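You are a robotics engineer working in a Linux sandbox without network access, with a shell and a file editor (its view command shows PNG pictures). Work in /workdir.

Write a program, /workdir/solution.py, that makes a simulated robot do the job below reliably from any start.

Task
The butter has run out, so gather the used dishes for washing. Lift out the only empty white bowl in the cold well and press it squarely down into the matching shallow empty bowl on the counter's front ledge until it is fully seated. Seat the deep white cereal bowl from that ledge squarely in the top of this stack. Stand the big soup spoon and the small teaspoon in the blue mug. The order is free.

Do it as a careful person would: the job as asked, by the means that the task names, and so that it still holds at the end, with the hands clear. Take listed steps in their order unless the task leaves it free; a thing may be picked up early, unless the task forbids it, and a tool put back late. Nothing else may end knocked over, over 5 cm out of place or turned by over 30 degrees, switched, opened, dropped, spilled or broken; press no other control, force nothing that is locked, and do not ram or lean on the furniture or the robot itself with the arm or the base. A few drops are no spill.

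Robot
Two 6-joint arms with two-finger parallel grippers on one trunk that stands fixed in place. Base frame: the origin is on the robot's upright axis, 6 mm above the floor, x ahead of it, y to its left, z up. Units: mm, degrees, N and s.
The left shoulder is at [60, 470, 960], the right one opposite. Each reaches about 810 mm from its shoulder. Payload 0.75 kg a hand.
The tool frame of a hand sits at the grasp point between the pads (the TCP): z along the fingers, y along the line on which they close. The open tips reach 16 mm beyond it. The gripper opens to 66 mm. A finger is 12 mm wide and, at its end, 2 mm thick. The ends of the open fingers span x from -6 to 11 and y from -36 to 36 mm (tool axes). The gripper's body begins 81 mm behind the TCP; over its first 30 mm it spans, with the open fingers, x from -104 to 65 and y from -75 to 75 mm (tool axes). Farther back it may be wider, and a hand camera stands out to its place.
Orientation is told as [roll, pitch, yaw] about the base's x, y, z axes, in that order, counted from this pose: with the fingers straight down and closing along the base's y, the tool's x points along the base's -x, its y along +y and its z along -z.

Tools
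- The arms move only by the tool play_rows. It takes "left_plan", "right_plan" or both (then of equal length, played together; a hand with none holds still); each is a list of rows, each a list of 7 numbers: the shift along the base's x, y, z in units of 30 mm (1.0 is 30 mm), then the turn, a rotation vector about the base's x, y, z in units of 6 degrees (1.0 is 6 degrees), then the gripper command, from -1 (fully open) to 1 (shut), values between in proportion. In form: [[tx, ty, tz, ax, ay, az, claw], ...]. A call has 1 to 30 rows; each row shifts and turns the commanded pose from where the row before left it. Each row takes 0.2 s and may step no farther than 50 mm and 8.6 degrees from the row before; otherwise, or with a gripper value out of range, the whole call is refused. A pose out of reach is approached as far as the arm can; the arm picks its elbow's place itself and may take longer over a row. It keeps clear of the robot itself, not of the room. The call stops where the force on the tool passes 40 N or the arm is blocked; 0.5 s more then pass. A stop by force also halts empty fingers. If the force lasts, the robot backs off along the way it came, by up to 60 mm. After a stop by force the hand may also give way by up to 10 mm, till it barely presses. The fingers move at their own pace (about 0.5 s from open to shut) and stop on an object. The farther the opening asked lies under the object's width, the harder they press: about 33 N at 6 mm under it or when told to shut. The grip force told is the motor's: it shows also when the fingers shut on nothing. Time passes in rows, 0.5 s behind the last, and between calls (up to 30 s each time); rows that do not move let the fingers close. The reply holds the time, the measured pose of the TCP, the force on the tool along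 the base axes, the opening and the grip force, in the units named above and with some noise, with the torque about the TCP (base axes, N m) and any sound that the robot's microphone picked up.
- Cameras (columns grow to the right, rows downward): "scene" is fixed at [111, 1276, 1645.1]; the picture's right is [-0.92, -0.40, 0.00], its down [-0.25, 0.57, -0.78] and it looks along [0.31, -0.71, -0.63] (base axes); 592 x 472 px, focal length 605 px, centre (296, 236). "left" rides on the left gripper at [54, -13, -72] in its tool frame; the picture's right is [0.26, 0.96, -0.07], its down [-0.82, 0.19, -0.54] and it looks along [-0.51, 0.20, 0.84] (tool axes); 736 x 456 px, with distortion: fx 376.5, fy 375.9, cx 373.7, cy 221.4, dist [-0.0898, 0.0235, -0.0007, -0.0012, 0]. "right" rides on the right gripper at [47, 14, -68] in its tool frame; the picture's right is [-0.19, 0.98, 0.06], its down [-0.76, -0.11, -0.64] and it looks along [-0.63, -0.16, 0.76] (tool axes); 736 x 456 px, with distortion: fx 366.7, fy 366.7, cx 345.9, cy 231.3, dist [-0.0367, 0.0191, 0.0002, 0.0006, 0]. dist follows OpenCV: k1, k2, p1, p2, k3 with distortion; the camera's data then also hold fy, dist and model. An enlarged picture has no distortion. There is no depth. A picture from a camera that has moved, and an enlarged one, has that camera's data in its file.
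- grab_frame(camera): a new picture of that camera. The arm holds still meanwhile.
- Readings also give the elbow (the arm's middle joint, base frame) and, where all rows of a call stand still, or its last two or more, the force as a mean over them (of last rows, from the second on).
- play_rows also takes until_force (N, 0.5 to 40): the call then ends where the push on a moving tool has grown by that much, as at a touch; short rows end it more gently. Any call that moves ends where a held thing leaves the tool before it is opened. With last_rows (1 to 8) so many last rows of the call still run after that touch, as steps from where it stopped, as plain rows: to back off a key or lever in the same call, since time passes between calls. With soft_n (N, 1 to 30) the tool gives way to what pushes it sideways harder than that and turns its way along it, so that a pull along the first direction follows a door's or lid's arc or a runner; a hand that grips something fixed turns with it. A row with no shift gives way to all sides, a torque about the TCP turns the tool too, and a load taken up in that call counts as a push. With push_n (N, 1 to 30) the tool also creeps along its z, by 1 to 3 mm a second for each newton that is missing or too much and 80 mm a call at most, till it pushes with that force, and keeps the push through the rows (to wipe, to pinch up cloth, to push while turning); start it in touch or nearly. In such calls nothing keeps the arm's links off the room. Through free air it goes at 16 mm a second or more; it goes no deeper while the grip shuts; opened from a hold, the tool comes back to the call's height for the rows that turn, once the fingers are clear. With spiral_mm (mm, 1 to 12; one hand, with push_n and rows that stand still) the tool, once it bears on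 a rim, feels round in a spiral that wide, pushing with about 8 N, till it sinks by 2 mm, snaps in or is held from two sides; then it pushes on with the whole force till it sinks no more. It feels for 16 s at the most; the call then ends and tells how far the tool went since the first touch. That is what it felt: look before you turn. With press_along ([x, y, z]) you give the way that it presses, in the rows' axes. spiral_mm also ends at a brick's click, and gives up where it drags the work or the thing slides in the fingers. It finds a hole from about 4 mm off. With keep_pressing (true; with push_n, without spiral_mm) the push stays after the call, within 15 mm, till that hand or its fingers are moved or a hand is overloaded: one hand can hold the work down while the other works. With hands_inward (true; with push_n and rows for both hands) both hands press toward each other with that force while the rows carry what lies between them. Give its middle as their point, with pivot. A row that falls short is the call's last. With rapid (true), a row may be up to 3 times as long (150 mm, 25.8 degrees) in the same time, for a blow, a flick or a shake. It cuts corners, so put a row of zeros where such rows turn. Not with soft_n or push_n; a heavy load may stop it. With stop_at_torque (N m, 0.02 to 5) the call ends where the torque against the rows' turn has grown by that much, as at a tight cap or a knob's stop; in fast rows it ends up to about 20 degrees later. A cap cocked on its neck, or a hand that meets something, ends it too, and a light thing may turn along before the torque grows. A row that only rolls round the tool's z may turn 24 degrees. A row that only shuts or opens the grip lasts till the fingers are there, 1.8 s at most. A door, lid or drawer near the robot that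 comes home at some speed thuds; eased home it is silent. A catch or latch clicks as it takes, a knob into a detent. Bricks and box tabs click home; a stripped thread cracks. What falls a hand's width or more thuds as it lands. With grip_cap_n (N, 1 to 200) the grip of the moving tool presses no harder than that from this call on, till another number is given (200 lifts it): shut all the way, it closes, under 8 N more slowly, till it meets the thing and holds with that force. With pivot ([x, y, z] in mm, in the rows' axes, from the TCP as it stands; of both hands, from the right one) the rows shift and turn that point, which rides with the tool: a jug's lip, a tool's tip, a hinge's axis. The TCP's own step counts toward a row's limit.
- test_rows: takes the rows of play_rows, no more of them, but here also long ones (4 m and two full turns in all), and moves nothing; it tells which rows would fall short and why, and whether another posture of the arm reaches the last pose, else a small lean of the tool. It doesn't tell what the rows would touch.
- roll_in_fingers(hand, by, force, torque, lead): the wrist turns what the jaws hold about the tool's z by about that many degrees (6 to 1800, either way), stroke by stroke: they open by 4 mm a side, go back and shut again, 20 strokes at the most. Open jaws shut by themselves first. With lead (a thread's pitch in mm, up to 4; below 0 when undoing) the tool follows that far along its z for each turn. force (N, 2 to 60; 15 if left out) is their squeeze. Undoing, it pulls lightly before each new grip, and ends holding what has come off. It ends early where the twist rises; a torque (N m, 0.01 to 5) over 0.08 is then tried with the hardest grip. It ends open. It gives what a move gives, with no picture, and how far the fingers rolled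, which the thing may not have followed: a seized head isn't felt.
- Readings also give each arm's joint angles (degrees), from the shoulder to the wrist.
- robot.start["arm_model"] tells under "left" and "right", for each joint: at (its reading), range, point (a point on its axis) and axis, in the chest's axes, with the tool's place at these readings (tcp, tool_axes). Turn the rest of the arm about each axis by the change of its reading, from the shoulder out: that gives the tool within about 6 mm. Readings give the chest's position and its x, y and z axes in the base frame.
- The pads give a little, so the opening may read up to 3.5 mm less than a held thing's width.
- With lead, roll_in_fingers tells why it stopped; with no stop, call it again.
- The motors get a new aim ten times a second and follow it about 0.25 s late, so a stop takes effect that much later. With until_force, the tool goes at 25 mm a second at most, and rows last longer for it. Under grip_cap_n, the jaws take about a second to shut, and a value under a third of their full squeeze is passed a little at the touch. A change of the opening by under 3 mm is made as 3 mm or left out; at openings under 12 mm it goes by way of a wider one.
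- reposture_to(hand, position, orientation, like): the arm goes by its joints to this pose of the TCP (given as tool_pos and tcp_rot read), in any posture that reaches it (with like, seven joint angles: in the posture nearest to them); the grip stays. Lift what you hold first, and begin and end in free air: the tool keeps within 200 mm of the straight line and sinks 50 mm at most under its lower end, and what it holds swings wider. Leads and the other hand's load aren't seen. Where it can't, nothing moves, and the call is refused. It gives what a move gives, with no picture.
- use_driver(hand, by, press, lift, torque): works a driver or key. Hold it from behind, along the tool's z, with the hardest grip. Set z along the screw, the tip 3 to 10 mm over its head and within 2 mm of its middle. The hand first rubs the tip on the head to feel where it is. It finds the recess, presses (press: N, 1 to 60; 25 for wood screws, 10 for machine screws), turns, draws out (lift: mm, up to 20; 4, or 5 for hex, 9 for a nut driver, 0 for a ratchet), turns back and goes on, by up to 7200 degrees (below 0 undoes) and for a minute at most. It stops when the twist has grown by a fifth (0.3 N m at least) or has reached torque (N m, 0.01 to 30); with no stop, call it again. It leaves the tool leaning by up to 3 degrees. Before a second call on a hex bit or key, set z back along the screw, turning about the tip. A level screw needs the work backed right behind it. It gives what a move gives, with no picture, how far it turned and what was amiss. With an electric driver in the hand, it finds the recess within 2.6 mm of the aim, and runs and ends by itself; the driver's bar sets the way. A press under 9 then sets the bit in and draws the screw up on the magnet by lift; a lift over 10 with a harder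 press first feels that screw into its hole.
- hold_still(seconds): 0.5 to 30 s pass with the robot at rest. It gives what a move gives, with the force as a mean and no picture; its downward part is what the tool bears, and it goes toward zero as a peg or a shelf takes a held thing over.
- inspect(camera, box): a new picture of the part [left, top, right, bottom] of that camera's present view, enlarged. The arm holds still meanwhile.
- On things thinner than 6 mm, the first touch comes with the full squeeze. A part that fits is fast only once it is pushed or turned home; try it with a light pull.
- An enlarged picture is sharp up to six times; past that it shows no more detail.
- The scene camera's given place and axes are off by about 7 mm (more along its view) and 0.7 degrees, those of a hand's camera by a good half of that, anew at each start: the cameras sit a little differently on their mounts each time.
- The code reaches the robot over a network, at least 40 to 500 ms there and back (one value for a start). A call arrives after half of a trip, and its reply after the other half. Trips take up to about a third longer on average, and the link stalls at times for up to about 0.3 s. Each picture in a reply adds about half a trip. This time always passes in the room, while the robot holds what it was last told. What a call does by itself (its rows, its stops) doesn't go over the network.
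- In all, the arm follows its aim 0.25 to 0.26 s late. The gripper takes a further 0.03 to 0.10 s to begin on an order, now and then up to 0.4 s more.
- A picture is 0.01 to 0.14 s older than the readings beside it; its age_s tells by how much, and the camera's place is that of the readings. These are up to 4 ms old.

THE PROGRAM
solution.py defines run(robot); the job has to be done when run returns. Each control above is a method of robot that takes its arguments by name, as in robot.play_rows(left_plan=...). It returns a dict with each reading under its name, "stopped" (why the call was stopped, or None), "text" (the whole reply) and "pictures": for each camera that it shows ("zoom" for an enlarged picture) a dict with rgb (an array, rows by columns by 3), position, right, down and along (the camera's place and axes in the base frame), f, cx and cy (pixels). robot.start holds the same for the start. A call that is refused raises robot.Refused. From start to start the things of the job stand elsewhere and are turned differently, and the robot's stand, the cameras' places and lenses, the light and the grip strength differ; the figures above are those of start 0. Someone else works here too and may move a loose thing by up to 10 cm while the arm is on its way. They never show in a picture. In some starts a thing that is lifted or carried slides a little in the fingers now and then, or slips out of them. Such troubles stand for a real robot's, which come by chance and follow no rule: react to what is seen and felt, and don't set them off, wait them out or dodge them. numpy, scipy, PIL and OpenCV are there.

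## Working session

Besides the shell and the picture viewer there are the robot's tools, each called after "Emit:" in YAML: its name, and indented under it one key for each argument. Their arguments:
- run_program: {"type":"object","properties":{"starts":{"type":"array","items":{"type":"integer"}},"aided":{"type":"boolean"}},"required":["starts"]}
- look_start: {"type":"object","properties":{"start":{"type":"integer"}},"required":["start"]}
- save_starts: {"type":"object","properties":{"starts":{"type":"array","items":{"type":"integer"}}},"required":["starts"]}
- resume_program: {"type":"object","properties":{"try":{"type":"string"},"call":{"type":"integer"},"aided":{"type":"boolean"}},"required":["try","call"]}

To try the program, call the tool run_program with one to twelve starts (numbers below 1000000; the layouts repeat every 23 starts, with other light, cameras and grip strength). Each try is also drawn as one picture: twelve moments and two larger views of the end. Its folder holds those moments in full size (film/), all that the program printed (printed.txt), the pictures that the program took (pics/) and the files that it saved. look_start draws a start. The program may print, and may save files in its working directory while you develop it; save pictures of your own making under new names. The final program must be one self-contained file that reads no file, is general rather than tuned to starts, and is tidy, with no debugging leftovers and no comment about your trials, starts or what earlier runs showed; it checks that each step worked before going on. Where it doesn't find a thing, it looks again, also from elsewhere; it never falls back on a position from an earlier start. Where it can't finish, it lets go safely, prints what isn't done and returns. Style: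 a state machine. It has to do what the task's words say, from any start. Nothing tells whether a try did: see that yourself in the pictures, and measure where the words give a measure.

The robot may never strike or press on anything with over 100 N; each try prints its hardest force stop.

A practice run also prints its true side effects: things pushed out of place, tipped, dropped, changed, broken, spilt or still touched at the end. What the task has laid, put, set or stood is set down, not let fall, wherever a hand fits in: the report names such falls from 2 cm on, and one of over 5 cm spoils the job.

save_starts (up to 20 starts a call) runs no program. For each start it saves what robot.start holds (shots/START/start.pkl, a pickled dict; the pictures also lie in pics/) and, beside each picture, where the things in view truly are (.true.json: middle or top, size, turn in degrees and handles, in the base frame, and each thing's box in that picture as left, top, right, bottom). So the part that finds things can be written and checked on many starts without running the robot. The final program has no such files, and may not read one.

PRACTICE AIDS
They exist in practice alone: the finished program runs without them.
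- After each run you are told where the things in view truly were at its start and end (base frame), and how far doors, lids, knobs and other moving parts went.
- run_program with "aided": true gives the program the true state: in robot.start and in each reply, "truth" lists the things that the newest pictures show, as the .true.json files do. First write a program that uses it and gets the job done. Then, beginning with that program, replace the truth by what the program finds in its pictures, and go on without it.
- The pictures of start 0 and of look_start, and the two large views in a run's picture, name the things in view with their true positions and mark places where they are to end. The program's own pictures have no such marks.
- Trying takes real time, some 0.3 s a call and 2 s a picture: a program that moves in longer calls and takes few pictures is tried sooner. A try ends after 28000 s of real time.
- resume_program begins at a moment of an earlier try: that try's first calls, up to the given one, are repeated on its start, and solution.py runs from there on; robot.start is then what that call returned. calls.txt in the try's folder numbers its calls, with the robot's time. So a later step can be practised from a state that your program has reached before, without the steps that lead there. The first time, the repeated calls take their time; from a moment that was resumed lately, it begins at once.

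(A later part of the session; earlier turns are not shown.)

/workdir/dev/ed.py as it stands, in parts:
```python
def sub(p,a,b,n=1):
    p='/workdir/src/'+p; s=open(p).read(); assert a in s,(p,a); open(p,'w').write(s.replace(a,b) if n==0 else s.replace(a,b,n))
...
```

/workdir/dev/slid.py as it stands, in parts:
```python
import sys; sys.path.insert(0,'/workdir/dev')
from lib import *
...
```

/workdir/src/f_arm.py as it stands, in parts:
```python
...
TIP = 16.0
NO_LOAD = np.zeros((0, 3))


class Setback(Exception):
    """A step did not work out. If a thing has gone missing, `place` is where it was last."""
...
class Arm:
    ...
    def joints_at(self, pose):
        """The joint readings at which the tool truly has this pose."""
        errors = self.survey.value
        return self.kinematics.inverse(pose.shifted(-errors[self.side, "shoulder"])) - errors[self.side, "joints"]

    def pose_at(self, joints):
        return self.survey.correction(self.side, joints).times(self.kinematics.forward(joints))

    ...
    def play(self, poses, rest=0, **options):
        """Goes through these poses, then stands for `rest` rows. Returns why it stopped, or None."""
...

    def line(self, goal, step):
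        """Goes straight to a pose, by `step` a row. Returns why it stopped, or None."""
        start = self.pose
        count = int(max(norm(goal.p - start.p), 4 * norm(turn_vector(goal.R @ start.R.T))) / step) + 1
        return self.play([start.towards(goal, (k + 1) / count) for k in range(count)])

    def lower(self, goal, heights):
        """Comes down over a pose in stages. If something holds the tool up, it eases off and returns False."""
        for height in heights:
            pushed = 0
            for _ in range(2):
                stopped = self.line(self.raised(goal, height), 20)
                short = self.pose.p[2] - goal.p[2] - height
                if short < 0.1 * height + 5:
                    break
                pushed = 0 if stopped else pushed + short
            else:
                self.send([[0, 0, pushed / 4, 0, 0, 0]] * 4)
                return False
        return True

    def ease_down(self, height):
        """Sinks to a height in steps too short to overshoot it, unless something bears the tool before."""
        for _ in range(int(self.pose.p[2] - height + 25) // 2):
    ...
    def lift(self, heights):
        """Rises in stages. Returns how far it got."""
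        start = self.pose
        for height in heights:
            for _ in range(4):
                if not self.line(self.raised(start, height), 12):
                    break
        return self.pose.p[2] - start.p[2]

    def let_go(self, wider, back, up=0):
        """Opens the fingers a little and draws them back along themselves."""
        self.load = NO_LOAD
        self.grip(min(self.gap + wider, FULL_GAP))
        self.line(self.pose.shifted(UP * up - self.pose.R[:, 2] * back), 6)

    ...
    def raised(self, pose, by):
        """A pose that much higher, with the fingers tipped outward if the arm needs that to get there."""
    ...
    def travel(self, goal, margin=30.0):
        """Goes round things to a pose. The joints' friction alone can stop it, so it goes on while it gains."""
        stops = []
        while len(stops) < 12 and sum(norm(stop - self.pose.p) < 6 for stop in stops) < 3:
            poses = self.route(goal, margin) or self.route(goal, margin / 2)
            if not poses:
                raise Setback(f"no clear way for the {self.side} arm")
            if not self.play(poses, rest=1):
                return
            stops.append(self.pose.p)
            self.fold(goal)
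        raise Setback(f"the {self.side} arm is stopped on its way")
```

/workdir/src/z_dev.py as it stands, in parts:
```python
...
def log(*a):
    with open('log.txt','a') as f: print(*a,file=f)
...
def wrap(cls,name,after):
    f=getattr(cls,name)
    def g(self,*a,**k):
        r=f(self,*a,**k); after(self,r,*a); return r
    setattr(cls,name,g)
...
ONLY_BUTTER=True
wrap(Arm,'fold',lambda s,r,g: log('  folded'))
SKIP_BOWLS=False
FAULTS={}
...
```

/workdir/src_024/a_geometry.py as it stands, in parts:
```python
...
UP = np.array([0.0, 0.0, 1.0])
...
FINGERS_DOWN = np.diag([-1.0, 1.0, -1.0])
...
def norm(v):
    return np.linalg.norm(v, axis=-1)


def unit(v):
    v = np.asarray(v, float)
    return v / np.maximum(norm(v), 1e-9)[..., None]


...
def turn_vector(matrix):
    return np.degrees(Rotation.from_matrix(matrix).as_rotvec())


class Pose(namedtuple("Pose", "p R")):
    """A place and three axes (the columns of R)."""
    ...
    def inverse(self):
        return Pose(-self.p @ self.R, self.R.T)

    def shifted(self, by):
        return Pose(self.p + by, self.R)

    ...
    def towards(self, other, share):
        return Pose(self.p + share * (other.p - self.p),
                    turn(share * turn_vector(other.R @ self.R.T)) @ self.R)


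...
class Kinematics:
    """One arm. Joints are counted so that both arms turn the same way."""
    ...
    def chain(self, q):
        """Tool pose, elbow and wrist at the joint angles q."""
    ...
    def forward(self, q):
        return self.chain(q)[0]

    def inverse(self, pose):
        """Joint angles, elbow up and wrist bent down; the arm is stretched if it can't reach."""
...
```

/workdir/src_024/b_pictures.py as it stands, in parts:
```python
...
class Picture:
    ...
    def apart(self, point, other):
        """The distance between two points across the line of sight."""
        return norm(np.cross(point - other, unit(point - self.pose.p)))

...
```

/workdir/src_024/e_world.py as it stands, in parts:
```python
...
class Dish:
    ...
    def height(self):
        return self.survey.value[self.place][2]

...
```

Emit:
run_program:
  starts: [111,77,73]
  aided: true

```text
start 111: the program ran to its end; ended at 105 s after 70 calls; force stops 8, the hardest at 40 N; side effects: none; picture: runs/026_start111/film.png
truly, at the start (base frame, mm): butter bowl middle [690.0, 643.0, 797.0], turned -87.0 degrees; spare bowl top [518.0, 607.0, 912.0], turned -78.0 degrees; cereal bowl middle [508.0, 803.0, 940.0], turned -88.0 degrees; butter bowl top [690.0, 643.0, 778.0], turned -87.0 degrees; soup spoon middle [341.0, 442.0, 916.0], turned -92.0 degrees; teaspoon middle [452.0, 169.0, 913.0], turned -78.0 degrees; mug middle [503.0, 425.0, 954.0], turned 172.0 degrees; tumbler middle [506.0, -586.0, 949.0], turned -93.0 degrees; fridge switch middle [311.0, 415.0, 799.0], turned to 10.0 degrees (shut -10.0, open 10.0); spare bowl middle [518.0, 607.0, 931.0], turned -78.0 degrees; tumbler middle [501.0, -696.0, 949.0], turned -93.0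 degrees; mug middle [604.0, -431.0, 954.0], turned -113.0 degrees; foil lid middle [642.0, 458.0, 834.0], its own corners [[613.0, 455.0, 836.0], [650.0, 429.0, 843.0], [671.0, 460.0, 832.0], [635.0, 484.0, 826.0]], 100% lying open
truly, at the end (base frame, mm): butter bowl middle [518.0, 607.0, 941.0], turned -21.0 degrees; spare bowl top [517.0, 607.0, 912.0], turned -78.0 degrees; cereal bowl middle [508.0, 803.0, 940.0], turned -88.0 degrees; butter bowl top [518.0, 608.0, 922.0], turned -21.0 degrees; soup spoon middle [341.0, 442.0, 916.0], turned -92.0 degrees; mug top [521.0, 422.0, 913.0], turned 172.0 degrees; teaspoon middle [452.0, 169.0, 913.0], turned -78.0 degrees; mug middle [503.0, 425.0, 954.0], turned 172.0 degrees; tumbler middle [506.0, -586.0, 949.0], turned -93.0 degrees; spare bowl middle [517.0, 607.0, 931.0], turned -78.0 degrees; tumbler middle [501.0, -696.0, 949.0], turned -93.0 degrees; mug middle [604.0, -431.0, 954.0], turned -113.0 degrees
truly, parts that move: fridge switch turns from -10 (shut) to 10 (open) degrees: 10 at the start, 10 to 10 on the way, 10 at the end
All done.

start 77: the program ran to its end; ended at 214 s after 158 calls; force stops 48, the hardest at 59 N; side effects: none; picture: runs/026_start77/film.png
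truly, at the start (base frame, mm): butter bowl middle [707.0, 335.0, 781.0], turned -89.0 degrees; spare bowl top [506.0, 290.0, 896.0], turned -90.0 degrees; cereal bowl middle [536.0, 475.0, 924.0], turned -101.0 degrees; butter bowl top [707.0, 335.0, 762.0], turned -89.0 degrees; soup spoon middle [517.0, -135.0, 899.0], turned 77.0 degrees; teaspoon middle [379.0, 11.0, 897.0], turned -81.0 degrees; spare bowl middle [506.0, 290.0, 915.0], turned -90.0 degrees; mug middle [539.0, 134.0, 937.0], turned -105.0 degrees; cold well thermostat middle [344.0, 539.0, 780.0], turned to -25.0 degrees (shut -75.0, open 75.0); kitchen scale tare button middle [640.0, -454.0, 909.0], slid to -0.0 (shut 0.0, open 2.0); foil lid middle [678.0, 213.0, 815.0], its own corners [[659.0, 234.0, 809.0], [662.0, 189.0, 806.0], [698.0, 193.0, 822.0], [693.0, 236.0, 824.0]], 100% lying open; foil lid middle [678.0, 183.0, 822.0], its own corners [[653.0, 184.0, 806.0], [668.0, 166.0, 846.0], [702.0, 183.0, 837.0], [687.0, 199.0, 799.0]], 64% lying open; cream cheese portion middle [682.0, 214.0, 808.0], turned -84.0 degrees; glass cupboard drawer middle [498.0, -518.0, 770.0], slid to 0.0 (shut 0.0, open 475.0); foil lid middle [655.0, 142.0, 817.0], its own corners [[627.0, 140.0, 819.0], [663.0, 114.0, 827.0], [684.0, 145.0, 816.0], [648.0, 169.0, 809.0]], 100% lying open
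truly, at the end (base frame, mm): butter bowl middle [497.0, 289.0, 926.0], turned 5.0 degrees; spare bowl top [499.0, 289.0, 896.0], turned -90.0 degrees; cereal bowl middle [536.0, 475.0, 924.0], turned -101.0 degrees; butter bowl top [496.0, 289.0, 907.0], turned 5.0 degrees; soup spoon middle [517.0, -135.0, 899.0], turned 77.0 degrees; teaspoon middle [379.0, 11.0, 897.0], turned -81.0 degrees; spare bowl middle [499.0, 289.0, 915.0], turned -90.0 degrees; kitchen scale tare button middle [640.0, -454.0, 909.0], slid to -0.0 (shut 0.0, open 2.0); glass cupboard drawer middle [498.0, -518.0, 770.0], slid to 0.0 (shut 0.0, open 475.0)
truly, parts that move: cold well thermostat turns from -75 (shut) to 75 (open) degrees: -25 at the start, -25 to -25 on the way, -25 at the end; kitchen scale tare button slides from 0 (shut) to 2 (open) mm: -0 at the start, -0 to -0 on the way, -0 at the end; glass cupboard drawer slides from 0 (shut) to 475 (open) mm: 0 at the start, 0 to 0 on the way, 0 at the end
Setback: the left hand has lost its hold
Setback: the left arm is stopped on its way
Setback: the left arm is stopped on its way
Setback: the left hand has lost its hold
Setback: the left arm is stopped on its way
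All done.

start 73: the program ran to its end; ended at 144 s after 87 calls; force stops 15, the hardest at 40 N; side effects: none; picture: runs/026_start73/film.png
truly, at the start (base frame, mm): butter bowl middle [715.0, 315.0, 800.0], turned -91.0 degrees; spare bowl top [500.0, 294.0, 915.0], turned -97.0 degrees; cereal bowl middle [518.0, 474.0, 943.0], turned 100.0 degrees; butter bowl top [715.0, 315.0, 781.0], turned -91.0 degrees; soup spoon middle [368.0, 107.0, 919.0], turned 78.0 degrees; teaspoon middle [543.0, -170.0, 917.0], turned 108.0 degrees; spare bowl middle [500.0, 294.0, 934.0], turned -97.0 degrees; mug middle [525.0, 80.0, 957.0], turned 82.0 degrees; cold well thermostat middle [343.0, 527.0, 800.0], turned to -25.0 degrees (shut -75.0, open 75.0); fridge switch middle [318.0, 93.0, 802.0], turned to 10.0 degrees (shut -10.0, open 10.0); glass cupboard drawer middle [486.0, -531.0, 789.0], slid to 0.0 (shut 0.0, open 475.0); cooling switch middle [356.0, 612.0, 802.0], turned to 10.0 degrees (shut -10.0, open 10.0)
truly, at the end (base frame, mm): butter bowl middle [492.0, 301.0, 943.0], turned -30.0 degrees; spare bowl top [492.0, 301.0, 915.0], turned -90.0 degrees; cereal bowl middle [518.0, 474.0, 943.0], turned 100.0 degrees; butter bowl top [492.0, 301.0, 924.0], turned -30.0 degrees; soup spoon middle [368.0, 107.0, 919.0], turned 78.0 degrees; teaspoon middle [543.0, -170.0, 917.0], turned 108.0 degrees; spare bowl middle [492.0, 301.0, 934.0], turned -90.0 degrees; glass cupboard drawer middle [486.0, -531.0, 789.0], slid to 0.0 (shut 0.0, open 475.0)
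truly, parts that move: cold well thermostat turns from -75 (shut) to 75 (open) degrees: -25 at the start, -25 to -25 on the way, -25 at the end; fridge switch turns from -10 (shut) to 10 (open) degrees: 10 at the start, 10 to 10 on the way, 10 at the end; glass cupboard drawer slides from 0 (shut) to 475 (open) mm: 0 at the start, 0 to 0 on the way, 0 at the end; cooling switch turns from -10 (shut) to 10 (open) degrees: 10 at the start, 10 to 10 on the way, 10 at the end
All done.
```

```bash
cd /workdir && sed -n '/STATE take_bowl/,$p' runs/026_start77/log.txt | grep -e play -e STATE -e folded -e SETB -e GRASP -e "TRUE butter"| sed -E 's/stopped in row/row/; s/\(left hand\): FORCE at//; s/ err .* F / F /; s/ +/ /g; s/play //' | cut -c1-110 | sed -n 9,100p
```

```text
 31 l 0 at [708.7 403.9 799.1] F [-8.7 0.7 8.2] bend 19 gap 11.2 
 32 l 3 at [706. 401.8 818.6] F [-0.8 -0.8 -5.7] bend 18 gap 5.9 
 33 l 4 at [703.2 408.5 830.9] F [-33.9 1. -2.6] bend 19 gap 4.7 row 4 40 N 
 34 l 3 at [709.7 404.4 851.7] F [-4.6 0.4 -0.6] bend 19 gap 4.7 row 3 40 N 
 35 l 1 at [706.7 404.2 850.9] F [-7.3 0.2 -1.4] bend 20 gap 4.7 row 1 40 N 
 36 l 1 at [705. 404.2 847. ] F [ 3.6 -1.1 -12.2] bend 21 gap 4.7 
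 37 l 7 at [705.3 403.3 851.3] F [ 8.3 -0.4 1.3] bend 21 gap 4.7 row 2 40 N 
 38 l 6 at [712. 403.4 948. ] F [13.2 -1.2 3.2] bend 8 gap 0.0 SLIP
SETBACK Setback('the left hand has lost its hold')
STATE recover butter bowl call 38 t 50.0 cpu 6
 39 l 5 at [ 713.8 402.7 1000.6] F [32.7 -2.5 4.7] bend 15 gap 0.0 
 40 l 5 at [ 713.6 402.6 1052.7] F [-1.9 0.8 -7.9] bend 15 gap 0.0 
STATE find_bowl butter bowl call 40 t 53.1 cpu 6
 41 l 20 at [ 299.7 470.5 1166.4] F [ 8.3 -2.3 4.7] bend 79 gap 0.0 
 TRUE butter bowl [703.0, 423.0, 798.0] moved [-4. 88. 17.] yaw -52.0 tilt 0 z [773.0, 823.0]
 44 l 15 at [ 589.8 430.3 1042.2] F [-22.8 -0.1 -8.4] bend 39 gap 66.0 
 GRASP left 18 clear 24 [729.5 356. 814.1] fingers [ 0.3 0.5 -0.8] q [-14.6 69.1 25.9 20.2 62.1 -43.7] turns [
STATE take_bowl butter bowl call 45 t 62.6 cpu 8
 46 l 9 at [729.1 357.2 964.1] F [-27.5 7.8 -3.5] bend 16 gap 40.0 
 47 l 3 at [730.2 352.9 925.3] F [-20.5 5.9 -2.4] bend 8 gap 40.0 
 48 l 2 at [727. 356.5 861.8] F [30. -8.5 -2.1] bend 15 gap 40.0 
 49 l 1 at [731.6 355.6 875.5] F [ 35.2 -10.1 -2.6] bend 16 gap 40.0 
 50 l 1 at [726.3 357.3 845.2] F [30.8 -9.5 -2.4] bend 21 gap 40.0 
 52 l 1 at [732. 355.1 855.3] F [-27.5 6.6 1.1] bend 12 gap 40.0 
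 53 l 2 at [733. 355.1 844.9] F [-28. 6.6 4.9] bend 11 gap 40.0 
 66 l 0 at [732.8 358.1 827.3] F [-2.4 1.4 -2.1] bend 15 gap 10.2 
 67 l 3 at [736.7 357.2 857.3] F [ 7.9 -0.8 -9.3] bend 16 gap 4.0 
 68 l 3 at [733. 356.2 857.7] F [-26.5 6.6 -2.7] bend 18 gap 4.0 row 3 40 N 
 69 l 3 at [736. 357.5 904.2] F [-15.3 4. -6.7] bend 12 gap 4.0 
 70 l 4 at [731.3 359.9 899. ] F [-28.6 8. -3.5] bend 12 gap 4.0 row 4 40 N 
 71 l 5 at [730. 359. 887.3] F [-27.5 7.4 -3.7] bend 13 gap 4.0 row 3 40 N 
 72 l 6 at [729.5 358.7 881.5] F [-16.8 4.6 -2.1] bend 13 gap 4.0 row 3 40 N 
 73 l 6 at [730. 357.9 885.6] F [-19.4 5.5 -1.1] bend 13 gap 4.0 row 4 40 N 
 74 l 11 at [727.9 358.7 868.2] F [-25.4 7. -3.8] bend 15 gap 4.0 row 3 40 N 
 75 l 13 at [727.3 359.1 864.4] F [-23.2 5.4 -4. ] bend 16 gap 4.0 row 4 40 N 
 76 l 13 at [725.2 358.3 856.7] F [-17.9 3.1 -2.4] bend 17 gap 4.0 row 3 40 N 
 77 l 14 at [725.9 358.8 858.3] F [-26.9 7.5 -2.6] bend 18 gap 4.0 row 4 40 N 
STATE carry_bowl butter bowl call 77 t 96.1 cpu 8
 78 l 28 at [724.5 358.8 869.6] F [-27.5 7.3 -3.7] bend 16 gap 4.0 row 4 40 N 
 folded
 79 l 28 at [724.6 358.1 870.6] F [ 7.1 -1.9 3.6] bend 17 gap 4.0 row 3 40 N 
 folded
 80 l 28 at [723.6 358.5 863.4] F [ 6.7 -1.3 0. ] bend 19 gap 4.0 row 3 40 N 
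 folded
 81 l 28 at [723.6 357.7 871.9] F [11.2 -3.1 0.9] bend 18 gap 4.0 row 4 40 N 
 folded
SETBACK Setback('the left arm is stopped on its way')
STATE recover butter bowl call 81 t 101.0 cpu 8
 82 l 5 at [725. 357.4 924.4] F [-8.1 2.1 -8.9] bend 11 gap 4.0 
 83 l 5 at [724.1 356. 912.4] F [-27.4 7.1 -4.6] bend 14 gap 4.0 row 3 40 N 
 84 l 6 at [723.8 357. 907.2] F [-27.2 8.1 -6.6] bend 15 gap 4.0 row 3 40 N 
 85 l 6 at [724.5 356.7 910.2] F [-28.7 7.6 -6.4] bend 16 gap 4.0 row 4 40 N 
 86 l 6 at [724.1 355.8 909. ] F [-28. 7.2 -5.6] bend 16 gap 4.0 row 3 40 N 
STATE carry_bowl butter bowl call 86 t 107.2 cpu 8
 87 l 23 at [726.6 355.5 915.9] F [ 6.9 -2.2 1.8] bend 16 gap 4.0 row 3 40 N 
 folded
 88 l 21 at [723.7 357.1 894.1] F [-27.7 8.4 -8.1] bend 19 gap 4.0 row 3 40 N 
 folded
 89 l 23 at [724.6 355.1 931.3] F [-28.7 7.5 -4.1] bend 14 gap 4.0 row 5 40 N 
 folded
 90 l 20 at [724. 354.6 912.9] F [-23.3 6. -7.2] bend 16 gap 4.0 row 3 40 N 
 folded
 91 l 23 at [724.8 353.9 918.6] F [-29.9 7.8 -4.1] bend 15 gap 4.0 row 3 40 N 
 folded
SETBACK Setback('the left arm is stopped on its way')
STATE recover butter bowl call 91 t 113.3 cpu 9
 92 l 5 at [723.5 353.3 906.5] F [-25.6 7.9 -6.2] bend 17 gap 4.0 row 3 40 N 
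 93 l 6 at [724.5 353.3 922.7] F [-7.7 1.8 0.2] bend 17 gap 4.0 row 4 40 N 
 94 l 4 at [723.1 354.2 923.4] F [-5.9 2. -1.9] bend 17 gap 4.0 row 4 40 N 
 95 l 4 at [723.1 353.8 923.1] F [-10. 3.3 -2.5] bend 17 gap 4.0 row 3 40 N 
STATE carry_bowl butter bowl call 95 t 118.5 cpu 9
 96 l 20 at [722.2 353. 917.7] F [-29.5 8.2 -4.7] bend 20 gap 4.0 row 2 40 N 
 folded
 97 l 20 at [695.4 314.9 978.5] F [-17.3 6.3 -3.5] bend 14 gap 0.0 SLIP
SETBACK Setback('the left hand has lost its hold')
STATE recover butter bowl call 97 t 121.8 cpu 9
 98 l 5 at [ 697. 316. 1027.7] F [22. -8. 2.7] bend 16 gap 0.0 
STATE find_bowl butter bowl call 98 t 123.4 cpu 9
 99 l 21 at [ 300. 468.7 1167.4] F [11.9 -1.2 8.6] bend 78 gap 0.0 
 TRUE butter bowl [742.0, 323.0, 781.0] moved [ 39. -100. -17.] yaw -63.0 tilt 0 z [756.0, 806.0]
 102 l 18 at [ 633.1 356.6 1028.4] F [-14.4 1.6 -2.8] bend 21 gap 65.7 
 GRASP left 17 clear 14 [714.2 391.3 799.3] fingers [ 0.4 -0.3 -0.9] q [ -5.8 63.3 37.2 -2.9 58.3 -32.6] turns
STATE take_bowl butter bowl call 103 t 134.1 cpu 11
 104 l 6 at [715.7 390.1 950.1] F [-32.5 3.6 -5.2] bend 22 gap 39.7 
 105 l 3 at [713.3 390.8 910.9] F [-15. 1.4 1. ] bend 17 gap 39.7 
 106 l 2 at [715.4 391. 877. ] F [ 3.2 -1.3 5.7] bend 17 gap 39.7 
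 107 l 2 at [713.2 392.5 840.7] F [ 3.6 -0.7 5.2] bend 22 gap 39.7 
 109 l 2 at [715. 391.8 818.6] F [-0.1 0.6 5.7] bend 24 gap 39.7 
 110 l 1 at [713.1 391.3 798.5] F [10.7 -0.8 1.9] bend 26 gap 39.7 
 111 l 1 at [713.1 391.2 795.9] F [ 6.2 -1. -0.4] bend 26 gap 39.7 
 112 l 0 at [715.6 386.3 805.3] F [-11. 0. 1.7] bend 26 gap 6.8 
 113 l 3 at [712.4 387.3 823.9] F [-4.2 -0.7 -7.7] bend 24 gap 4.3 
```

```bash
cd /workdir && grep -n "59 N" runs/026_start77/log.txt | cut -c1-250; cat > dev/x_head.py <<'EOF'

np.set_printoptions(precision=1, suppress=True, linewidth=220)
class X:
    def __init__(s, robot, side='left'):
        s.robot=robot; s.side=side; s.K=Kinematics(robot.start, side); s.claw=-0.2; s.read(robot.start); s.cmd=None
    def read(s, r):
        R=Rotation.from_euler("xyz", r[f"{s.side}_tcp_rot"], degrees=True).as_matrix()
        s.told=Pose(np.array(r[f"{s.side}_tool_pos"],float), R@FINGERS_DOWN); s.q=s.K.joints(r[f"{s.side}_joint angles"]); s.F=np.array(r[f"{s.side}_force"]); s.r=r
    def show(s, tag):
        b=lambda q: round(q[2]-s.K.crank,1)
        print(tag,'p',s.told.p,'sh',round(s.q[1],1),'bend',b(s.q),'ikbend',b(s.K.inverse(s.told)),'wr',round(s.q[4],1),'F',s.F,round(norm(s.F)),'t',s.r['time'],(s.r.get('stopped') or '')[:18])
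    def joints(s, dq, n, tag='', **o):
        q=s.K.inverse(s.told); P=[s.K.forward(q+np.array([0,dq[0],dq[1],0,dq[2],0])*k/n) for k in range(n+1)]
        rows=[[*map(float,(b.p-a.p)/30),*map(float,turn_vector(b.R@a.R.T)/6),s.claw] for a,b in zip(P,P[1:])]
        s.read(s.robot.play_rows(**{s.side+'_plan':rows},**o)); s.show(f'{tag}{dq}/{n}')
EOF
cat > dev/x1.py <<'EOF'
def run(robot):
    x=X(robot); x.show('start'); print('model-told',x.K.forward(x.q).p-x.told.p, x.K.upper,x.K.fore,x.K.hand,x.K.crank,x.K.limits.tolist())
    for k in range(2):
        x.joints((-6,0,0),6); x.joints((6,0,0),6)
    x.joints((-6,0,2),6); x.joints((6,0,-2),6)
    x.joints((-6,0,0),2); x.joints((6,0,0),2)
    x.joints((-6,-1,0),6); x.joints((1,10,-5),6)
    x.joints((-6,0,0),6); x.joints((6,0,0),6)
    x.joints((-6,-1,0),6); x.joints((1,10,-5),6)
    x.joints((-6,0,0),6); x.joints((6,0,0),6)
    x.joints((5,-10,5),6); x.joints((-5,10,-5),6); x.joints((5,-10,5),6); x.joints((5,-10,5),6)
    x.joints((-2,4,-2),6); x.joints((-2,4,-2),6,'soft',soft_n=30); x.joints((-2,4,-2),6,'soft',soft_n=30)
EOF
cat src/a_geometry.py dev/x_head.py dev/x1.py > solution.py
```

```text
172:     play 126 l 15  at [657.5 354.  899.1] err [ 215.4   31.7 -153.1] [  9.2  24.  -23. ] F [-26.1   5.3  -4.6] bend 17 gap 4.3 stopped in row 4 (left hand): FORCE at 59 N 
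```

Emit:
resume_program:
  try: "026_start77"
  call: 46
  aided: true

```text
start 77: the program ran to its end; ended at 106 s after 23 calls; force stops 4, the hardest at 40 N; side effects: none; picture: runs/027_start77/film.png
truly, at the start (base frame, mm): butter bowl middle [707.0, 335.0, 781.0], turned -89.0 degrees; spare bowl top [506.0, 290.0, 896.0], turned -90.0 degrees; cereal bowl middle [536.0, 475.0, 924.0], turned -101.0 degrees; butter bowl top [707.0, 335.0, 762.0], turned -89.0 degrees; soup spoon middle [517.0, -135.0, 899.0], turned 77.0 degrees; teaspoon middle [379.0, 11.0, 897.0], turned -81.0 degrees; spare bowl middle [506.0, 290.0, 915.0], turned -90.0 degrees; mug middle [539.0, 134.0, 937.0], turned -105.0 degrees; cold well thermostat middle [344.0, 539.0, 780.0], turned to -25.0 degrees (shut -75.0, open 75.0); kitchen scale tare button middle [640.0, -454.0, 909.0], slid to -0.0 (shut 0.0, open 2.0); foil lid middle [678.0, 213.0, 815.0], its own corners [[659.0, 234.0, 809.0], [662.0, 189.0, 806.0], [698.0, 193.0, 822.0], [693.0, 236.0, 824.0]], 100% lying open; foil lid middle [678.0, 183.0, 822.0], its own corners [[653.0, 184.0, 806.0], [668.0, 166.0, 846.0], [702.0, 183.0, 837.0], [687.0, 199.0, 799.0]], 64% lying open; cream cheese portion middle [682.0, 214.0, 808.0], turned -84.0 degrees; glass cupboard drawer middle [498.0, -518.0, 770.0], slid to 0.0 (shut 0.0, open 475.0); foil lid middle [655.0, 142.0, 817.0], its own corners [[627.0, 140.0, 819.0], [663.0, 114.0, 827.0], [684.0, 145.0, 816.0], [648.0, 169.0, 809.0]], 100% lying open
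truly, at the end (base frame, mm): butter bowl middle [703.0, 423.0, 798.0], turned -52.0 degrees; spare bowl top [506.0, 290.0, 896.0], turned -90.0 degrees; cereal bowl middle [536.0, 475.0, 924.0], turned -101.0 degrees; butter bowl top [703.0, 423.0, 779.0], turned -52.0 degrees; soup spoon middle [517.0, -135.0, 899.0], turned 77.0 degrees; teaspoon middle [379.0, 11.0, 897.0], turned -81.0 degrees; foil lid middle [678.0, 213.0, 815.0], its own corners [[659.0, 234.0, 809.0], [662.0, 189.0, 806.0], [698.0, 193.0, 822.0], [693.0, 236.0, 824.0]], 100% lying open; cream cheese portion middle [682.0, 214.0, 808.0], turned -85.0 degrees; foil lid middle [727.0, 205.0, 809.0], its own corners [[699.0, 208.0, 809.0], [729.0, 176.0, 797.0], [756.0, 202.0, 810.0], [725.0, 231.0, 821.0]], 100% lying open; cream cheese portion middle [728.0, 208.0, 802.0], turned -44.0 degrees; butter platter middle [719.0, 261.0, 762.0], turned -94.0 degrees; spare bowl middle [506.0, 290.0, 915.0], turned -90.0 degrees; foil lid middle [678.0, 184.0, 821.0], its own corners [[653.0, 184.0, 806.0], [668.0, 167.0, 845.0], [702.0, 183.0, 836.0], [687.0, 200.0, 799.0]], 67% lying open; cream cheese portion middle [698.0, 209.0, 786.0], turned -82.0 degrees; foil lid middle [869.0, 367.0, 786.0], its own corners [[852.0, 393.0, 786.0], [847.0, 342.0, 787.0], [885.0, 342.0, 786.0], [888.0, 391.0, 786.0]], 100% lying open; foil lid middle [863.0, 311.0, 786.0], its own corners [[847.0, 336.0, 786.0], [841.0, 286.0, 787.0], [879.0, 285.0, 786.0], [882.0, 334.0, 786.0]], 100% lying open
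truly, parts that move: cold well thermostat turns from -75 (shut) to 75 (open) degrees: -25 at the start, -25 to -25 on the way, -25 at the end; kitchen scale tare button slides from 0 (shut) to 2 (open) mm: -0 at the start, -0 to -0 on the way, -0 at the end; glass cupboard drawer slides from 0 (shut) to 475 (open) mm: 0 at the start, 0 to 0 on the way, 0 at the end
 [-104.0, 70.0], [2.0, 178.0], [-175.0, 175.0], [-105.0, 126.0], [-175.0, 175.0]]
(-6, 0, 0)/6 p [ 735.3  358.7 1005.8] sh 53.8 bend 11.7 ikbend 12.0 wr 68.2 F [30.  -7.8  3.2] 31 t 68.4 
(6, 0, 0)/6 p [731.4 359.  958.5] sh 54.0 bend 19.0 ikbend 19.5 wr 64.8 F [-16.7   4.6  -2.4] 17 t 70.1 
(-6, 0, 0)/6 p [ 732.6  359.  1004.1] sh 51.8 bend 15.8 ikbend 15.9 wr 66.4 F [30.3 -8.6  3.6] 32 t 71.9 
(6, 0, 0)/6 p [730.1 358.6 965.7] sh 52.2 bend 21.4 ikbend 21.3 wr 63.5 F [-10.    2.9   1.7] 11 t 73.7 
(-6, 0, 2)/6 p [723.5 361.2 997.3] sh 49.7 bend 20.5 ikbend 20.3 wr 66.2 F [ 9.5 -2.5 -6.6] 12 t 75.4 
(6, 0, -2)/6 p [725.8 358.9 963.1] sh 50.5 bend 25.0 ikbend 25.0 wr 62.0 F [-24.9   7.6  -3.5] 26 t 77.2 
(-6, 0, 0)/2 p [ 726.6  359.5 1000. ] sh 48.6 bend 22.7 ikbend 22.8 wr 63.3 F [ 2.3 -0.5 -7.2] 8 t 78.2 
(6, 0, 0)/2 p [723.9 360.7 967.5] sh 49.3 bend 26.6 ikbend 26.8 wr 61.4 F [ 2.8 -1.6  5.9] 7 t 79.1 
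(-6, -1, 0)/6 p [ 723.5  361.3 1007.6] sh 46.3 bend 25.9 ikbend 26.1 wr 61.5 F [ 3.7 -0.3 -6.9] 8 t 80.9 
(1, 10, -5)/6 p [708.2 361.9 943. ] sh 45.2 bend 38.3 ikbend 38.5 wr 55.4 F [28.8 -6.4  0.8] 30 t 82.6 
(-6, 0, 0)/6 p [ 709.3  361.6 1003.3] sh 40.6 bend 37.1 ikbend 37.0 wr 55.9 F [ 9.2 -1.9 -4.4] 10 t 84.4 
(6, 0, 0)/6 p [708.1 361.4 970.7] sh 42.5 bend 38.9 ikbend 38.9 wr 54.9 F [ 2.8 -0.5  5.5] 6 t 86.2 
(-6, -1, 0)/6 p [ 707.3  361.6 1010.5] sh 39.3 bend 38.4 ikbend 38.4 wr 54.9 F [ 4.7 -1.5 -6.4] 8 t 88.1 
(1, 10, -5)/6 p [688.9 361.5 943.1] sh 39.1 bend 49.6 ikbend 49.6 wr 49.0 F [26.8 -6.6 -0.3] 28 t 89.8 
(-6, 0, 0)/6 p [ 688.1  361.7 1007.7] sh 33.7 bend 48.7 ikbend 48.8 wr 49.9 F [ 8.5 -2.6 -3.9] 10 t 91.6 
(6, 0, 0)/6 p [689.1 362.3 974.7] sh 36.4 bend 49.2 ikbend 49.2 wr 49.6 F [1.8 0.4 5.5] 6 t 93.4 
(5, -10, 5)/6 p [705.7 361.6 973.6] sh 41.2 bend 40.9 ikbend 40.8 wr 53.5 F [-25.3   7.1  -2.6] 26 t 95.1 
(-5, 10, -5)/6 p [688.1 362.5 943.4] sh 39.0 bend 49.7 ikbend 49.7 wr 49.3 F [27.3 -8.  -1.2] 28 t 96.9 
(5, -10, 5)/6 p [704.1 362.2 973.2] sh 40.8 bend 41.6 ikbend 41.7 wr 53.3 F [-24.6   6.1  -4.3] 26 t 98.7 
(5, -10, 5)/6 p [720.9 361.6 977.5] sh 46.3 bend 31.0 ikbend 31.0 wr 58.4 F [-27.5   7.5  -5.4] 29 t 100.4 
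(-2, 4, -2)/6 p [716.8 361.4 956.3] sh 46.5 bend 33.9 ikbend 33.8 wr 57.1 F [26.4 -8.4  1.6] 28 t 102.2 
soft(-2, 4, -2)/6 p [710.8 361.2 946.2] sh 45.3 bend 37.8 ikbend 37.8 wr 55.1 F [17.6 -4.4 -3.8] 19 t 104.0 
soft(-2, 4, -2)/6 p [703.2 361.9 947.1] sh 43.0 bend 41.8 ikbend 42.0 wr 53.4 F [30.1 -9.5  0.9] 32 t 105.7
```

```bash
cd /workdir && cp src_022/f_arm.py src/f_arm.py && python - <<'EOF'
import sys; sys.path.insert(0,'/workdir/dev')
from ed import *
sub('f_arm.py','''    def line(self, goal, step):
        """Goes straight to a pose, by `step` a row. Returns why it stopped, or None."""
        start = self.pose
        count = int(max(norm(goal.p - start.p), 4 * norm(turn_vector(goal.R @ start.R.T))) / step) + 1
        return self.play([start.towards(goal, (k + 1) / count) for k in range(count)])
''','''    def line(self, goal, step):
        """Poses on the straight way to goal, `step` apart."""
        start = self.pose
        count = int(max(norm(goal.p - start.p), 4 * norm(turn_vector(goal.R @ start.R.T))) / step) + 1
        return [start.towards(goal, (k + 1) / count) for k in range(count)]

    def unstrained(self, poses):
        """Nearly the same way, but without a stretched elbow bending while the shoulder rises.

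        The frictions of the two would add up to a force reading that stops the arm. So the elbow lags
        behind, and catches up in hops: both joints go up, then both go down.
        """
        way, straight = [self.pose], self.kinematics.crank
        for pose in poses:
            before, joints = self.joints_at(way[-1]), self.joints_at(pose)
            lag = joints[2] - max(before[2] - 0.6, straight + 10)
            if lag < 0 or before[2] > straight + 40 or joints[1] > before[1]:
                lag = 0
            for shoulder, elbow in np.cumsum([(lag / 2, -lag)] + HOP * int(lag / 10), 0):
                moved = self.pose_at(joints + [0, shoulder, elbow, 0, 0, 0])
                way.append(Pose(moved.p + (pose.R - moved.R)[:, 2] * self.kinematics.hand, pose.R))
        return way[1:]
''')
sub('f_arm.py','''NO_LOAD = np.zeros((0, 3))
''','''NO_LOAD = np.zeros((0, 3))
# Steps of shoulder and elbow that bend the elbow by ten degrees and end at the same height.
HOP = [(-1.5, -1), (-2.5, -0.5), (-2.5, -0.5), (0.7, 3), (0.4, 5), (0.4, 4)]
''')
sub('f_arm.py','stopped = self.line(self.raised(goal, height), 20)','stopped = self.play(self.line(self.raised(goal, height), 20))')
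sub('f_arm.py','if not self.line(self.raised(start, height), 12):','if not self.play(self.unstrained(self.line(self.raised(start, height), 12))):')
sub('f_arm.py','        self.line(self.pose.shifted(UP * up - self.pose.R[:, 2] * back), 6)','        self.play(self.line(self.pose.shifted(UP * up - self.pose.R[:, 2] * back), 6))')
sub('f_arm.py','if not self.play(poses, rest=1):','if not self.play(self.unstrained(poses) if stops or len(self.load) else poses, rest=1):')
sub('z_dev.py',"wrap(Arm,'fold',lambda s,r,g: log('  folded'))\n","")
EOF
grep -n "\.line(" src/*.py; ./build.sh; cat > dev/lifts.sh <<'EOF'
#!/bin/bash
for d in "$@"; do echo == $d; sed -n '/STATE take_bowl/,/STATE nest/p' /workdir/runs/$d/log.txt | grep -e play -e STATE -e SETB -e held_bowl | awk '/STATE take/{p=0} / [lr] 0  at/{p=1} p' | sed -E 's/stopped in row/row/; s/\((left|right) hand\): FORCE at//; s/(err \[[^]]*\]) \[[^]]*\]/\1/; s/ +/ /g; s/play //; s/\.[0-9]* ?\]/]/g; s/\.[0-9]* / /g' | cut -c1-100; done
EOF
chmod +x dev/lifts.sh
```

```text
src/f_arm.py:168:                stopped = self.play(self.line(self.raised(goal, height), 20))
src/f_arm.py:193:                if not self.play(self.unstrained(self.line(self.raised(start, height), 12))):
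src/f_arm.py:201:        self.play(self.line(self.pose.shifted(UP * up - self.pose.R[:, 2] * back), 6))
2210 solution.py
```

Emit:
run_program:
  starts: [111,77,73]
  aided: true

```text
start 111: the program ran to its end; ended at 106 s after 65 calls; force stops 1, the hardest at 40 N; side effects: none; picture: runs/028_start111/film.png
truly, at the start (base frame, mm): butter bowl middle [690.0, 643.0, 797.0], turned -87.0 degrees; spare bowl top [518.0, 607.0, 912.0], turned -78.0 degrees; cereal bowl middle [508.0, 803.0, 940.0], turned -88.0 degrees; butter bowl top [690.0, 643.0, 778.0], turned -87.0 degrees; soup spoon middle [341.0, 442.0, 916.0], turned -92.0 degrees; teaspoon middle [452.0, 169.0, 913.0], turned -78.0 degrees; mug middle [503.0, 425.0, 954.0], turned 172.0 degrees; tumbler middle [506.0, -586.0, 949.0], turned -93.0 degrees; fridge switch middle [311.0, 415.0, 799.0], turned to 10.0 degrees (shut -10.0, open 10.0); spare bowl middle [518.0, 607.0, 931.0], turned -78.0 degrees; tumbler middle [501.0, -696.0, 949.0], turned -93.0 degrees; mug middle [604.0, -431.0, 954.0], turned -113.0 degrees; foil lid middle [642.0, 458.0, 834.0], its own corners [[613.0, 455.0, 836.0], [650.0, 429.0, 843.0], [671.0, 460.0, 832.0], [635.0, 484.0, 826.0]], 100% lying open
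truly, at the end (base frame, mm): butter bowl middle [518.0, 607.0, 940.0], turned -17.0 degrees; spare bowl top [518.0, 607.0, 912.0], turned -77.0 degrees; cereal bowl middle [508.0, 803.0, 940.0], turned -88.0 degrees; butter bowl top [518.0, 607.0, 921.0], turned -17.0 degrees; soup spoon middle [341.0, 442.0, 916.0], turned -92.0 degrees; mug top [521.0, 422.0, 913.0], turned 172.0 degrees; teaspoon middle [452.0, 169.0, 913.0], turned -78.0 degrees; mug middle [503.0, 425.0, 954.0], turned 172.0 degrees; tumbler middle [506.0, -586.0, 949.0], turned -93.0 degrees; spare bowl middle [518.0, 607.0, 931.0], turned -77.0 degrees; tumbler middle [501.0, -696.0, 949.0], turned -93.0 degrees; mug middle [604.0, -431.0, 954.0], turned -113.0 degrees
truly, parts that move: fridge switch turns from -10 (shut) to 10 (open) degrees: 10 at the start, 10 to 10 on the way, 10 at the end
All done.

start 77: the program ran to its end; ended at 122 s after 87 calls; force stops 11, the hardest at 40 N; side effects: none; picture: runs/028_start77/film.png
truly, at the start (base frame, mm): butter bowl middle [707.0, 335.0, 781.0], turned -89.0 degrees; spare bowl top [506.0, 290.0, 896.0], turned -90.0 degrees; cereal bowl middle [536.0, 475.0, 924.0], turned -101.0 degrees; butter bowl top [707.0, 335.0, 762.0], turned -89.0 degrees; soup spoon middle [517.0, -135.0, 899.0], turned 77.0 degrees; teaspoon middle [379.0, 11.0, 897.0], turned -81.0 degrees; spare bowl middle [506.0, 290.0, 915.0], turned -90.0 degrees; mug middle [539.0, 134.0, 937.0], turned -105.0 degrees; cold well thermostat middle [344.0, 539.0, 780.0], turned to -25.0 degrees (shut -75.0, open 75.0); kitchen scale tare button middle [640.0, -454.0, 909.0], slid to -0.0 (shut 0.0, open 2.0); foil lid middle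 [678.0, 213.0, 815.0], its own corners [[659.0, 234.0, 809.0], [662.0, 189.0, 806.0], [698.0, 193.0, 822.0], [693.0, 236.0, 824.0]], 100% lying open; foil lid middle [678.0, 183.0, 822.0], its own corners [[653.0, 184.0, 806.0], [668.0, 166.0, 846.0], [702.0, 183.0, 837.0], [687.0, 199.0, 799.0]], 64% lying open; cream cheese portion middle [682.0, 214.0, 808.0], turned -84.0 degrees; glass cupboard drawer middle [498.0, -518.0, 770.0], slid to 0.0 (shut 0.0, open 475.0); foil lid middle [655.0, 142.0, 817.0], its own corners [[627.0, 140.0, 819.0], [663.0, 114.0, 827.0], [684.0, 145.0, 816.0], [648.0, 169.0, 809.0]], 100% lying open
truly, at the end (base frame, mm): butter bowl middle [500.0, 291.0, 923.0], turned -7.0 degrees; spare bowl top [500.0, 291.0, 896.0], turned -87.0 degrees; cereal bowl middle [536.0, 475.0, 924.0], turned -101.0 degrees; butter bowl top [500.0, 291.0, 905.0], turned -7.0 degrees; soup spoon middle [517.0, -135.0, 899.0], turned 77.0 degrees; teaspoon middle [379.0, 11.0, 897.0], turned -81.0 degrees; spare bowl middle [500.0, 291.0, 915.0], turned -87.0 degrees; kitchen scale tare button middle [640.0, -454.0, 909.0], slid to -0.0 (shut 0.0, open 2.0); glass cupboard drawer middle [498.0, -518.0, 770.0], slid to 0.0 (shut 0.0, open 475.0)
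truly, parts that move: cold well thermostat turns from -75 (shut) to 75 (open) degrees: -25 at the start, -25 to -25 on the way, -25 at the end; kitchen scale tare button slides from 0 (shut) to 2 (open) mm: -0 at the start, -0 to -0 on the way, -0 at the end; glass cupboard drawer slides from 0 (shut) to 475 (open) mm: 0 at the start, 0 to 0 on the way, 0 at the end
All done.

start 73: the program ran to its end; ended at 131 s after 73 calls; force stops 0; side effects: none; picture: runs/028_start73/film.png
truly, at the start (base frame, mm): butter bowl middle [715.0, 315.0, 800.0], turned -91.0 degrees; spare bowl top [500.0, 294.0, 915.0], turned -97.0 degrees; cereal bowl middle [518.0, 474.0, 943.0], turned 100.0 degrees; butter bowl top [715.0, 315.0, 781.0], turned -91.0 degrees; soup spoon middle [368.0, 107.0, 919.0], turned 78.0 degrees; teaspoon middle [543.0, -170.0, 917.0], turned 108.0 degrees; spare bowl middle [500.0, 294.0, 934.0], turned -97.0 degrees; mug middle [525.0, 80.0, 957.0], turned 82.0 degrees; cold well thermostat middle [343.0, 527.0, 800.0], turned to -25.0 degrees (shut -75.0, open 75.0); fridge switch middle [318.0, 93.0, 802.0], turned to 10.0 degrees (shut -10.0, open 10.0); glass cupboard drawer middle [486.0, -531.0, 789.0], slid to 0.0 (shut 0.0, open 475.0); cooling switch middle [356.0, 612.0, 802.0], turned to 10.0 degrees (shut -10.0, open 10.0)
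truly, at the end (base frame, mm): butter bowl middle [489.0, 299.0, 943.0], turned -14.0 degrees; spare bowl top [489.0, 299.0, 915.0], turned -94.0 degrees; cereal bowl middle [518.0, 474.0, 943.0], turned 100.0 degrees; butter bowl top [489.0, 299.0, 924.0], turned -14.0 degrees; soup spoon middle [368.0, 107.0, 919.0], turned 78.0 degrees; teaspoon middle [543.0, -170.0, 917.0], turned 108.0 degrees; spare bowl middle [489.0, 299.0, 934.0], turned -94.0 degrees; glass cupboard drawer middle [486.0, -531.0, 789.0], slid to 0.0 (shut 0.0, open 475.0)
truly, parts that move: cold well thermostat turns from -75 (shut) to 75 (open) degrees: -25 at the start, -25 to -25 on the way, -25 at the end; fridge switch turns from -10 (shut) to 10 (open) degrees: 10 at the start, 10 to 10 on the way, 10 at the end; glass cupboard drawer slides from 0 (shut) to 475 (open) mm: 0 at the start, 0 to 0 on the way, 0 at the end; cooling switch turns from -10 (shut) to 10 (open) degrees: 10 at the start, 10 to 10 on the way, 10 at the end
All done.
```

```bash
cd /workdir && dev/lifts.sh 028_start111 028_start77 028_start73
```

```text
== 028_start111
 31 l 0 at [721 706 822] err F [-1 -1 8] bend 20 gap 18 
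 32 l 3 at [719 706 847] err [-1 -0 -0] F [15 4 -0] bend 19 gap 10 
 33 l 3 at [721 708 876] err [-1 0 -6] F [20 7 -1] bend 16 gap 4 
 34 l 6 at [717 709 924] err [ -4 2 -17] F [-26 -10 -6] bend 15 gap 3 row 6 40 N 
 35 l 2 at [721 706 937] err [ 0 0 -4] F [ -8 -3 -11] bend 13 gap 3 
 36 l 13 at [ 720 704 1052] err [-1 -2 39] F [ 8 2 -6] bend 3 gap 3 
STATE carry_bowl butter bowl call 36 t 58 cpu 5
 38 l 38 at [ 515 658 1122] err [38 -2 48] F [17 7 5] bend 75 gap 3 
 39 l 5 at [ 475 662 1044] err [-1 1 0] F [16 9 0] bend 93 gap 3 
 40 l 1 at [ 475 660 1030] err [-1 0 4] F [2 0 6] bend 96 gap 3 
 held_bowl (array([-2.3, -2.9, 12]), np.float64(2.1)) stack seen True
STATE nest_bowl butter bowl call 41 t 65 cpu 6
== 028_start77
 32 l 0 at [712 404 799] err F [ 7 -1 7] bend 20 gap 10 
 33 l 3 at [708 402 820] err [-4 -2 -4] F [-4 -1 -5] bend 19 gap 4 
 34 l 4 at [713 409 843] err [ -3 5 -17] F [-33 1 -2] bend 16 gap 3 row 4 40 N 
 35 l 2 at [716 402 853] err [-0 -1 -7] F [11 -0 1] bend 16 gap 3 row 2 40 N 
 36 l 1 at [721 402 878] err [ 3 -1 18] F [-28 0 -3] bend 13 gap 3 
 37 l 4 at [713 405 895] err [ -2 1 -24] F [ 4 -0 -11] bend 10 gap 3 
 38 l 8 at [713 405 900] err [ -2 1 -90] F [ 2 -1 2] bend 10 gap 3 row 3 40 N 
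 39 l 8 at [715 406 917] err [ -0 1 -73] F [-20 1 -4] bend 8 gap 3 row 5 40 N 
 40 l 7 at [713 405 890] err [ -2 1 -99] F [-9 0 -2] bend 11 gap 3 row 3 40 N 
 41 l 9 at [719 404 944] err [ 3 0 -46] F [ 10 -1 -25] bend 0 gap 3 
STATE carry_bowl butter bowl call 41 t 52 cpu 6
 42 l 40 at [719 404 949] err [ 282 84 -106] F [-8 0 -0] bend 4 gap 3 row 1 (left hand): the arm was
 43 l 40 at [702 382 922] err [ 265 63 -133] F [-21 3 -3] bend 8 gap 3 row 4 40 N 
 44 l 38 at [694 372 902] err [ 258 53 -153] F [14 -2 -1] bend 10 gap 3 row 3 40 N 
 45 l 38 at [682 353 910] err [ 245 33 -145] F [ 0 -1 1] bend 8 gap 3 row 4 40 N 
 46 l 38 at [673 346 893] err [ 237 26 -162] F [-24 6 -4] bend 12 gap 3 row 3 40 N 
 47 l 40 at [645 318 958] err [208 -1 -97] F [-11 3 -2] bend 17 gap 3 row 15 40 N 
 48 l 31 at [623 302 988] err [187 -17 -67] F [ 2 -2 3] bend 26 gap 3 row 11 40 N 
 49 l 23 at [ 439 319 1051] err [ 2 -0 -4] F [15 -9 1] bend 90 gap 3 
 50 l 2 at [ 436 321 1028] err [-0 1 1] F [13 -8 0] bend 96 gap 3 
 51 l 1 at [ 435 321 1011] err [-1 1 3] F [1 0 3] bend 99 gap 3 
 held_bowl (array([-4.6, 4.2, -0]), np.float64(1.4)) stack seen True
STATE nest_bowl butter bowl call 52 t 71 cpu 7
== 028_start73
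 30 l 0 at [718 377 825] err F [ 4 -0 7] bend 26 gap 6 
 31 l 3 at [714 382 839] err [ -4 5 -10] F [-16 2 -8] bend 26 gap 4 
 32 l 4 at [719 379 880] err [ 0 2 -4] F [-15 2 -8] bend 18 gap 4 
 33 l 6 at [722 375 939] err [ 0 -1 -6] F [ 9 -0 -8] bend 13 gap 4 
 34 l 7 at [ 723 374 1019] err [ 0 -2 3] F [27 -4 0] bend 8 gap 4 
STATE carry_bowl butter bowl call 34 t 60 cpu 6
 36 l 38 at [ 440 325 1080] err [ 1 -1 5] F [15 -9 2] bend 90 gap 4 
 37 l 2 at [ 436 328 1047] err [-2 0 1] F [ 7 -7 3] bend 96 gap 4 
 38 l 2 at [ 438 327 1031] err [-0 0 4] F [ 0 -1 5] bend 99 gap 4 
 held_bowl (array([-5.2, -0.6, 0]), np.float64(1.2)) stack seen True
STATE nest_bowl butter bowl call 39 t 72 cpu 6
```

```bash
cd /workdir && grep "play 42 " runs/028_start77/log.txt | cut -c100-400; cat > dev/x2.py <<'EOF'
def run(robot):
    import sys; sys.stdout=open('out.txt','w')
    x=X(robot); x.claw=1; x.show('start'); print(robot.start['text']); print(list(robot.start))
    out=unit(x.K.chain(x.q)[2]-x.K.shoulder)
    print('span',norm(x.K.chain(x.q)[2]-x.K.shoulder),'max',x.K.upper+x.K.fore)
    r=robot.test_rows(left_plan=[[*map(float,out*1/30),0,0,0,1]]*30); print(r['text'])
    r=robot.play_rows(left_plan=[[0,0,.3,0,0,0,1]]*4,until_force=0.5); print(r['text']); x.read(r); x.show('stop')
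    sys.stdout.flush()
EOF
cat src/a_geometry.py dev/x_head.py dev/x2.py > solution.py
```

```text
.7 -0.4] bend 4 gap 3.7 stopped in row 1 (left hand): the arm was blocked; the commanded pose is now the measured one
```

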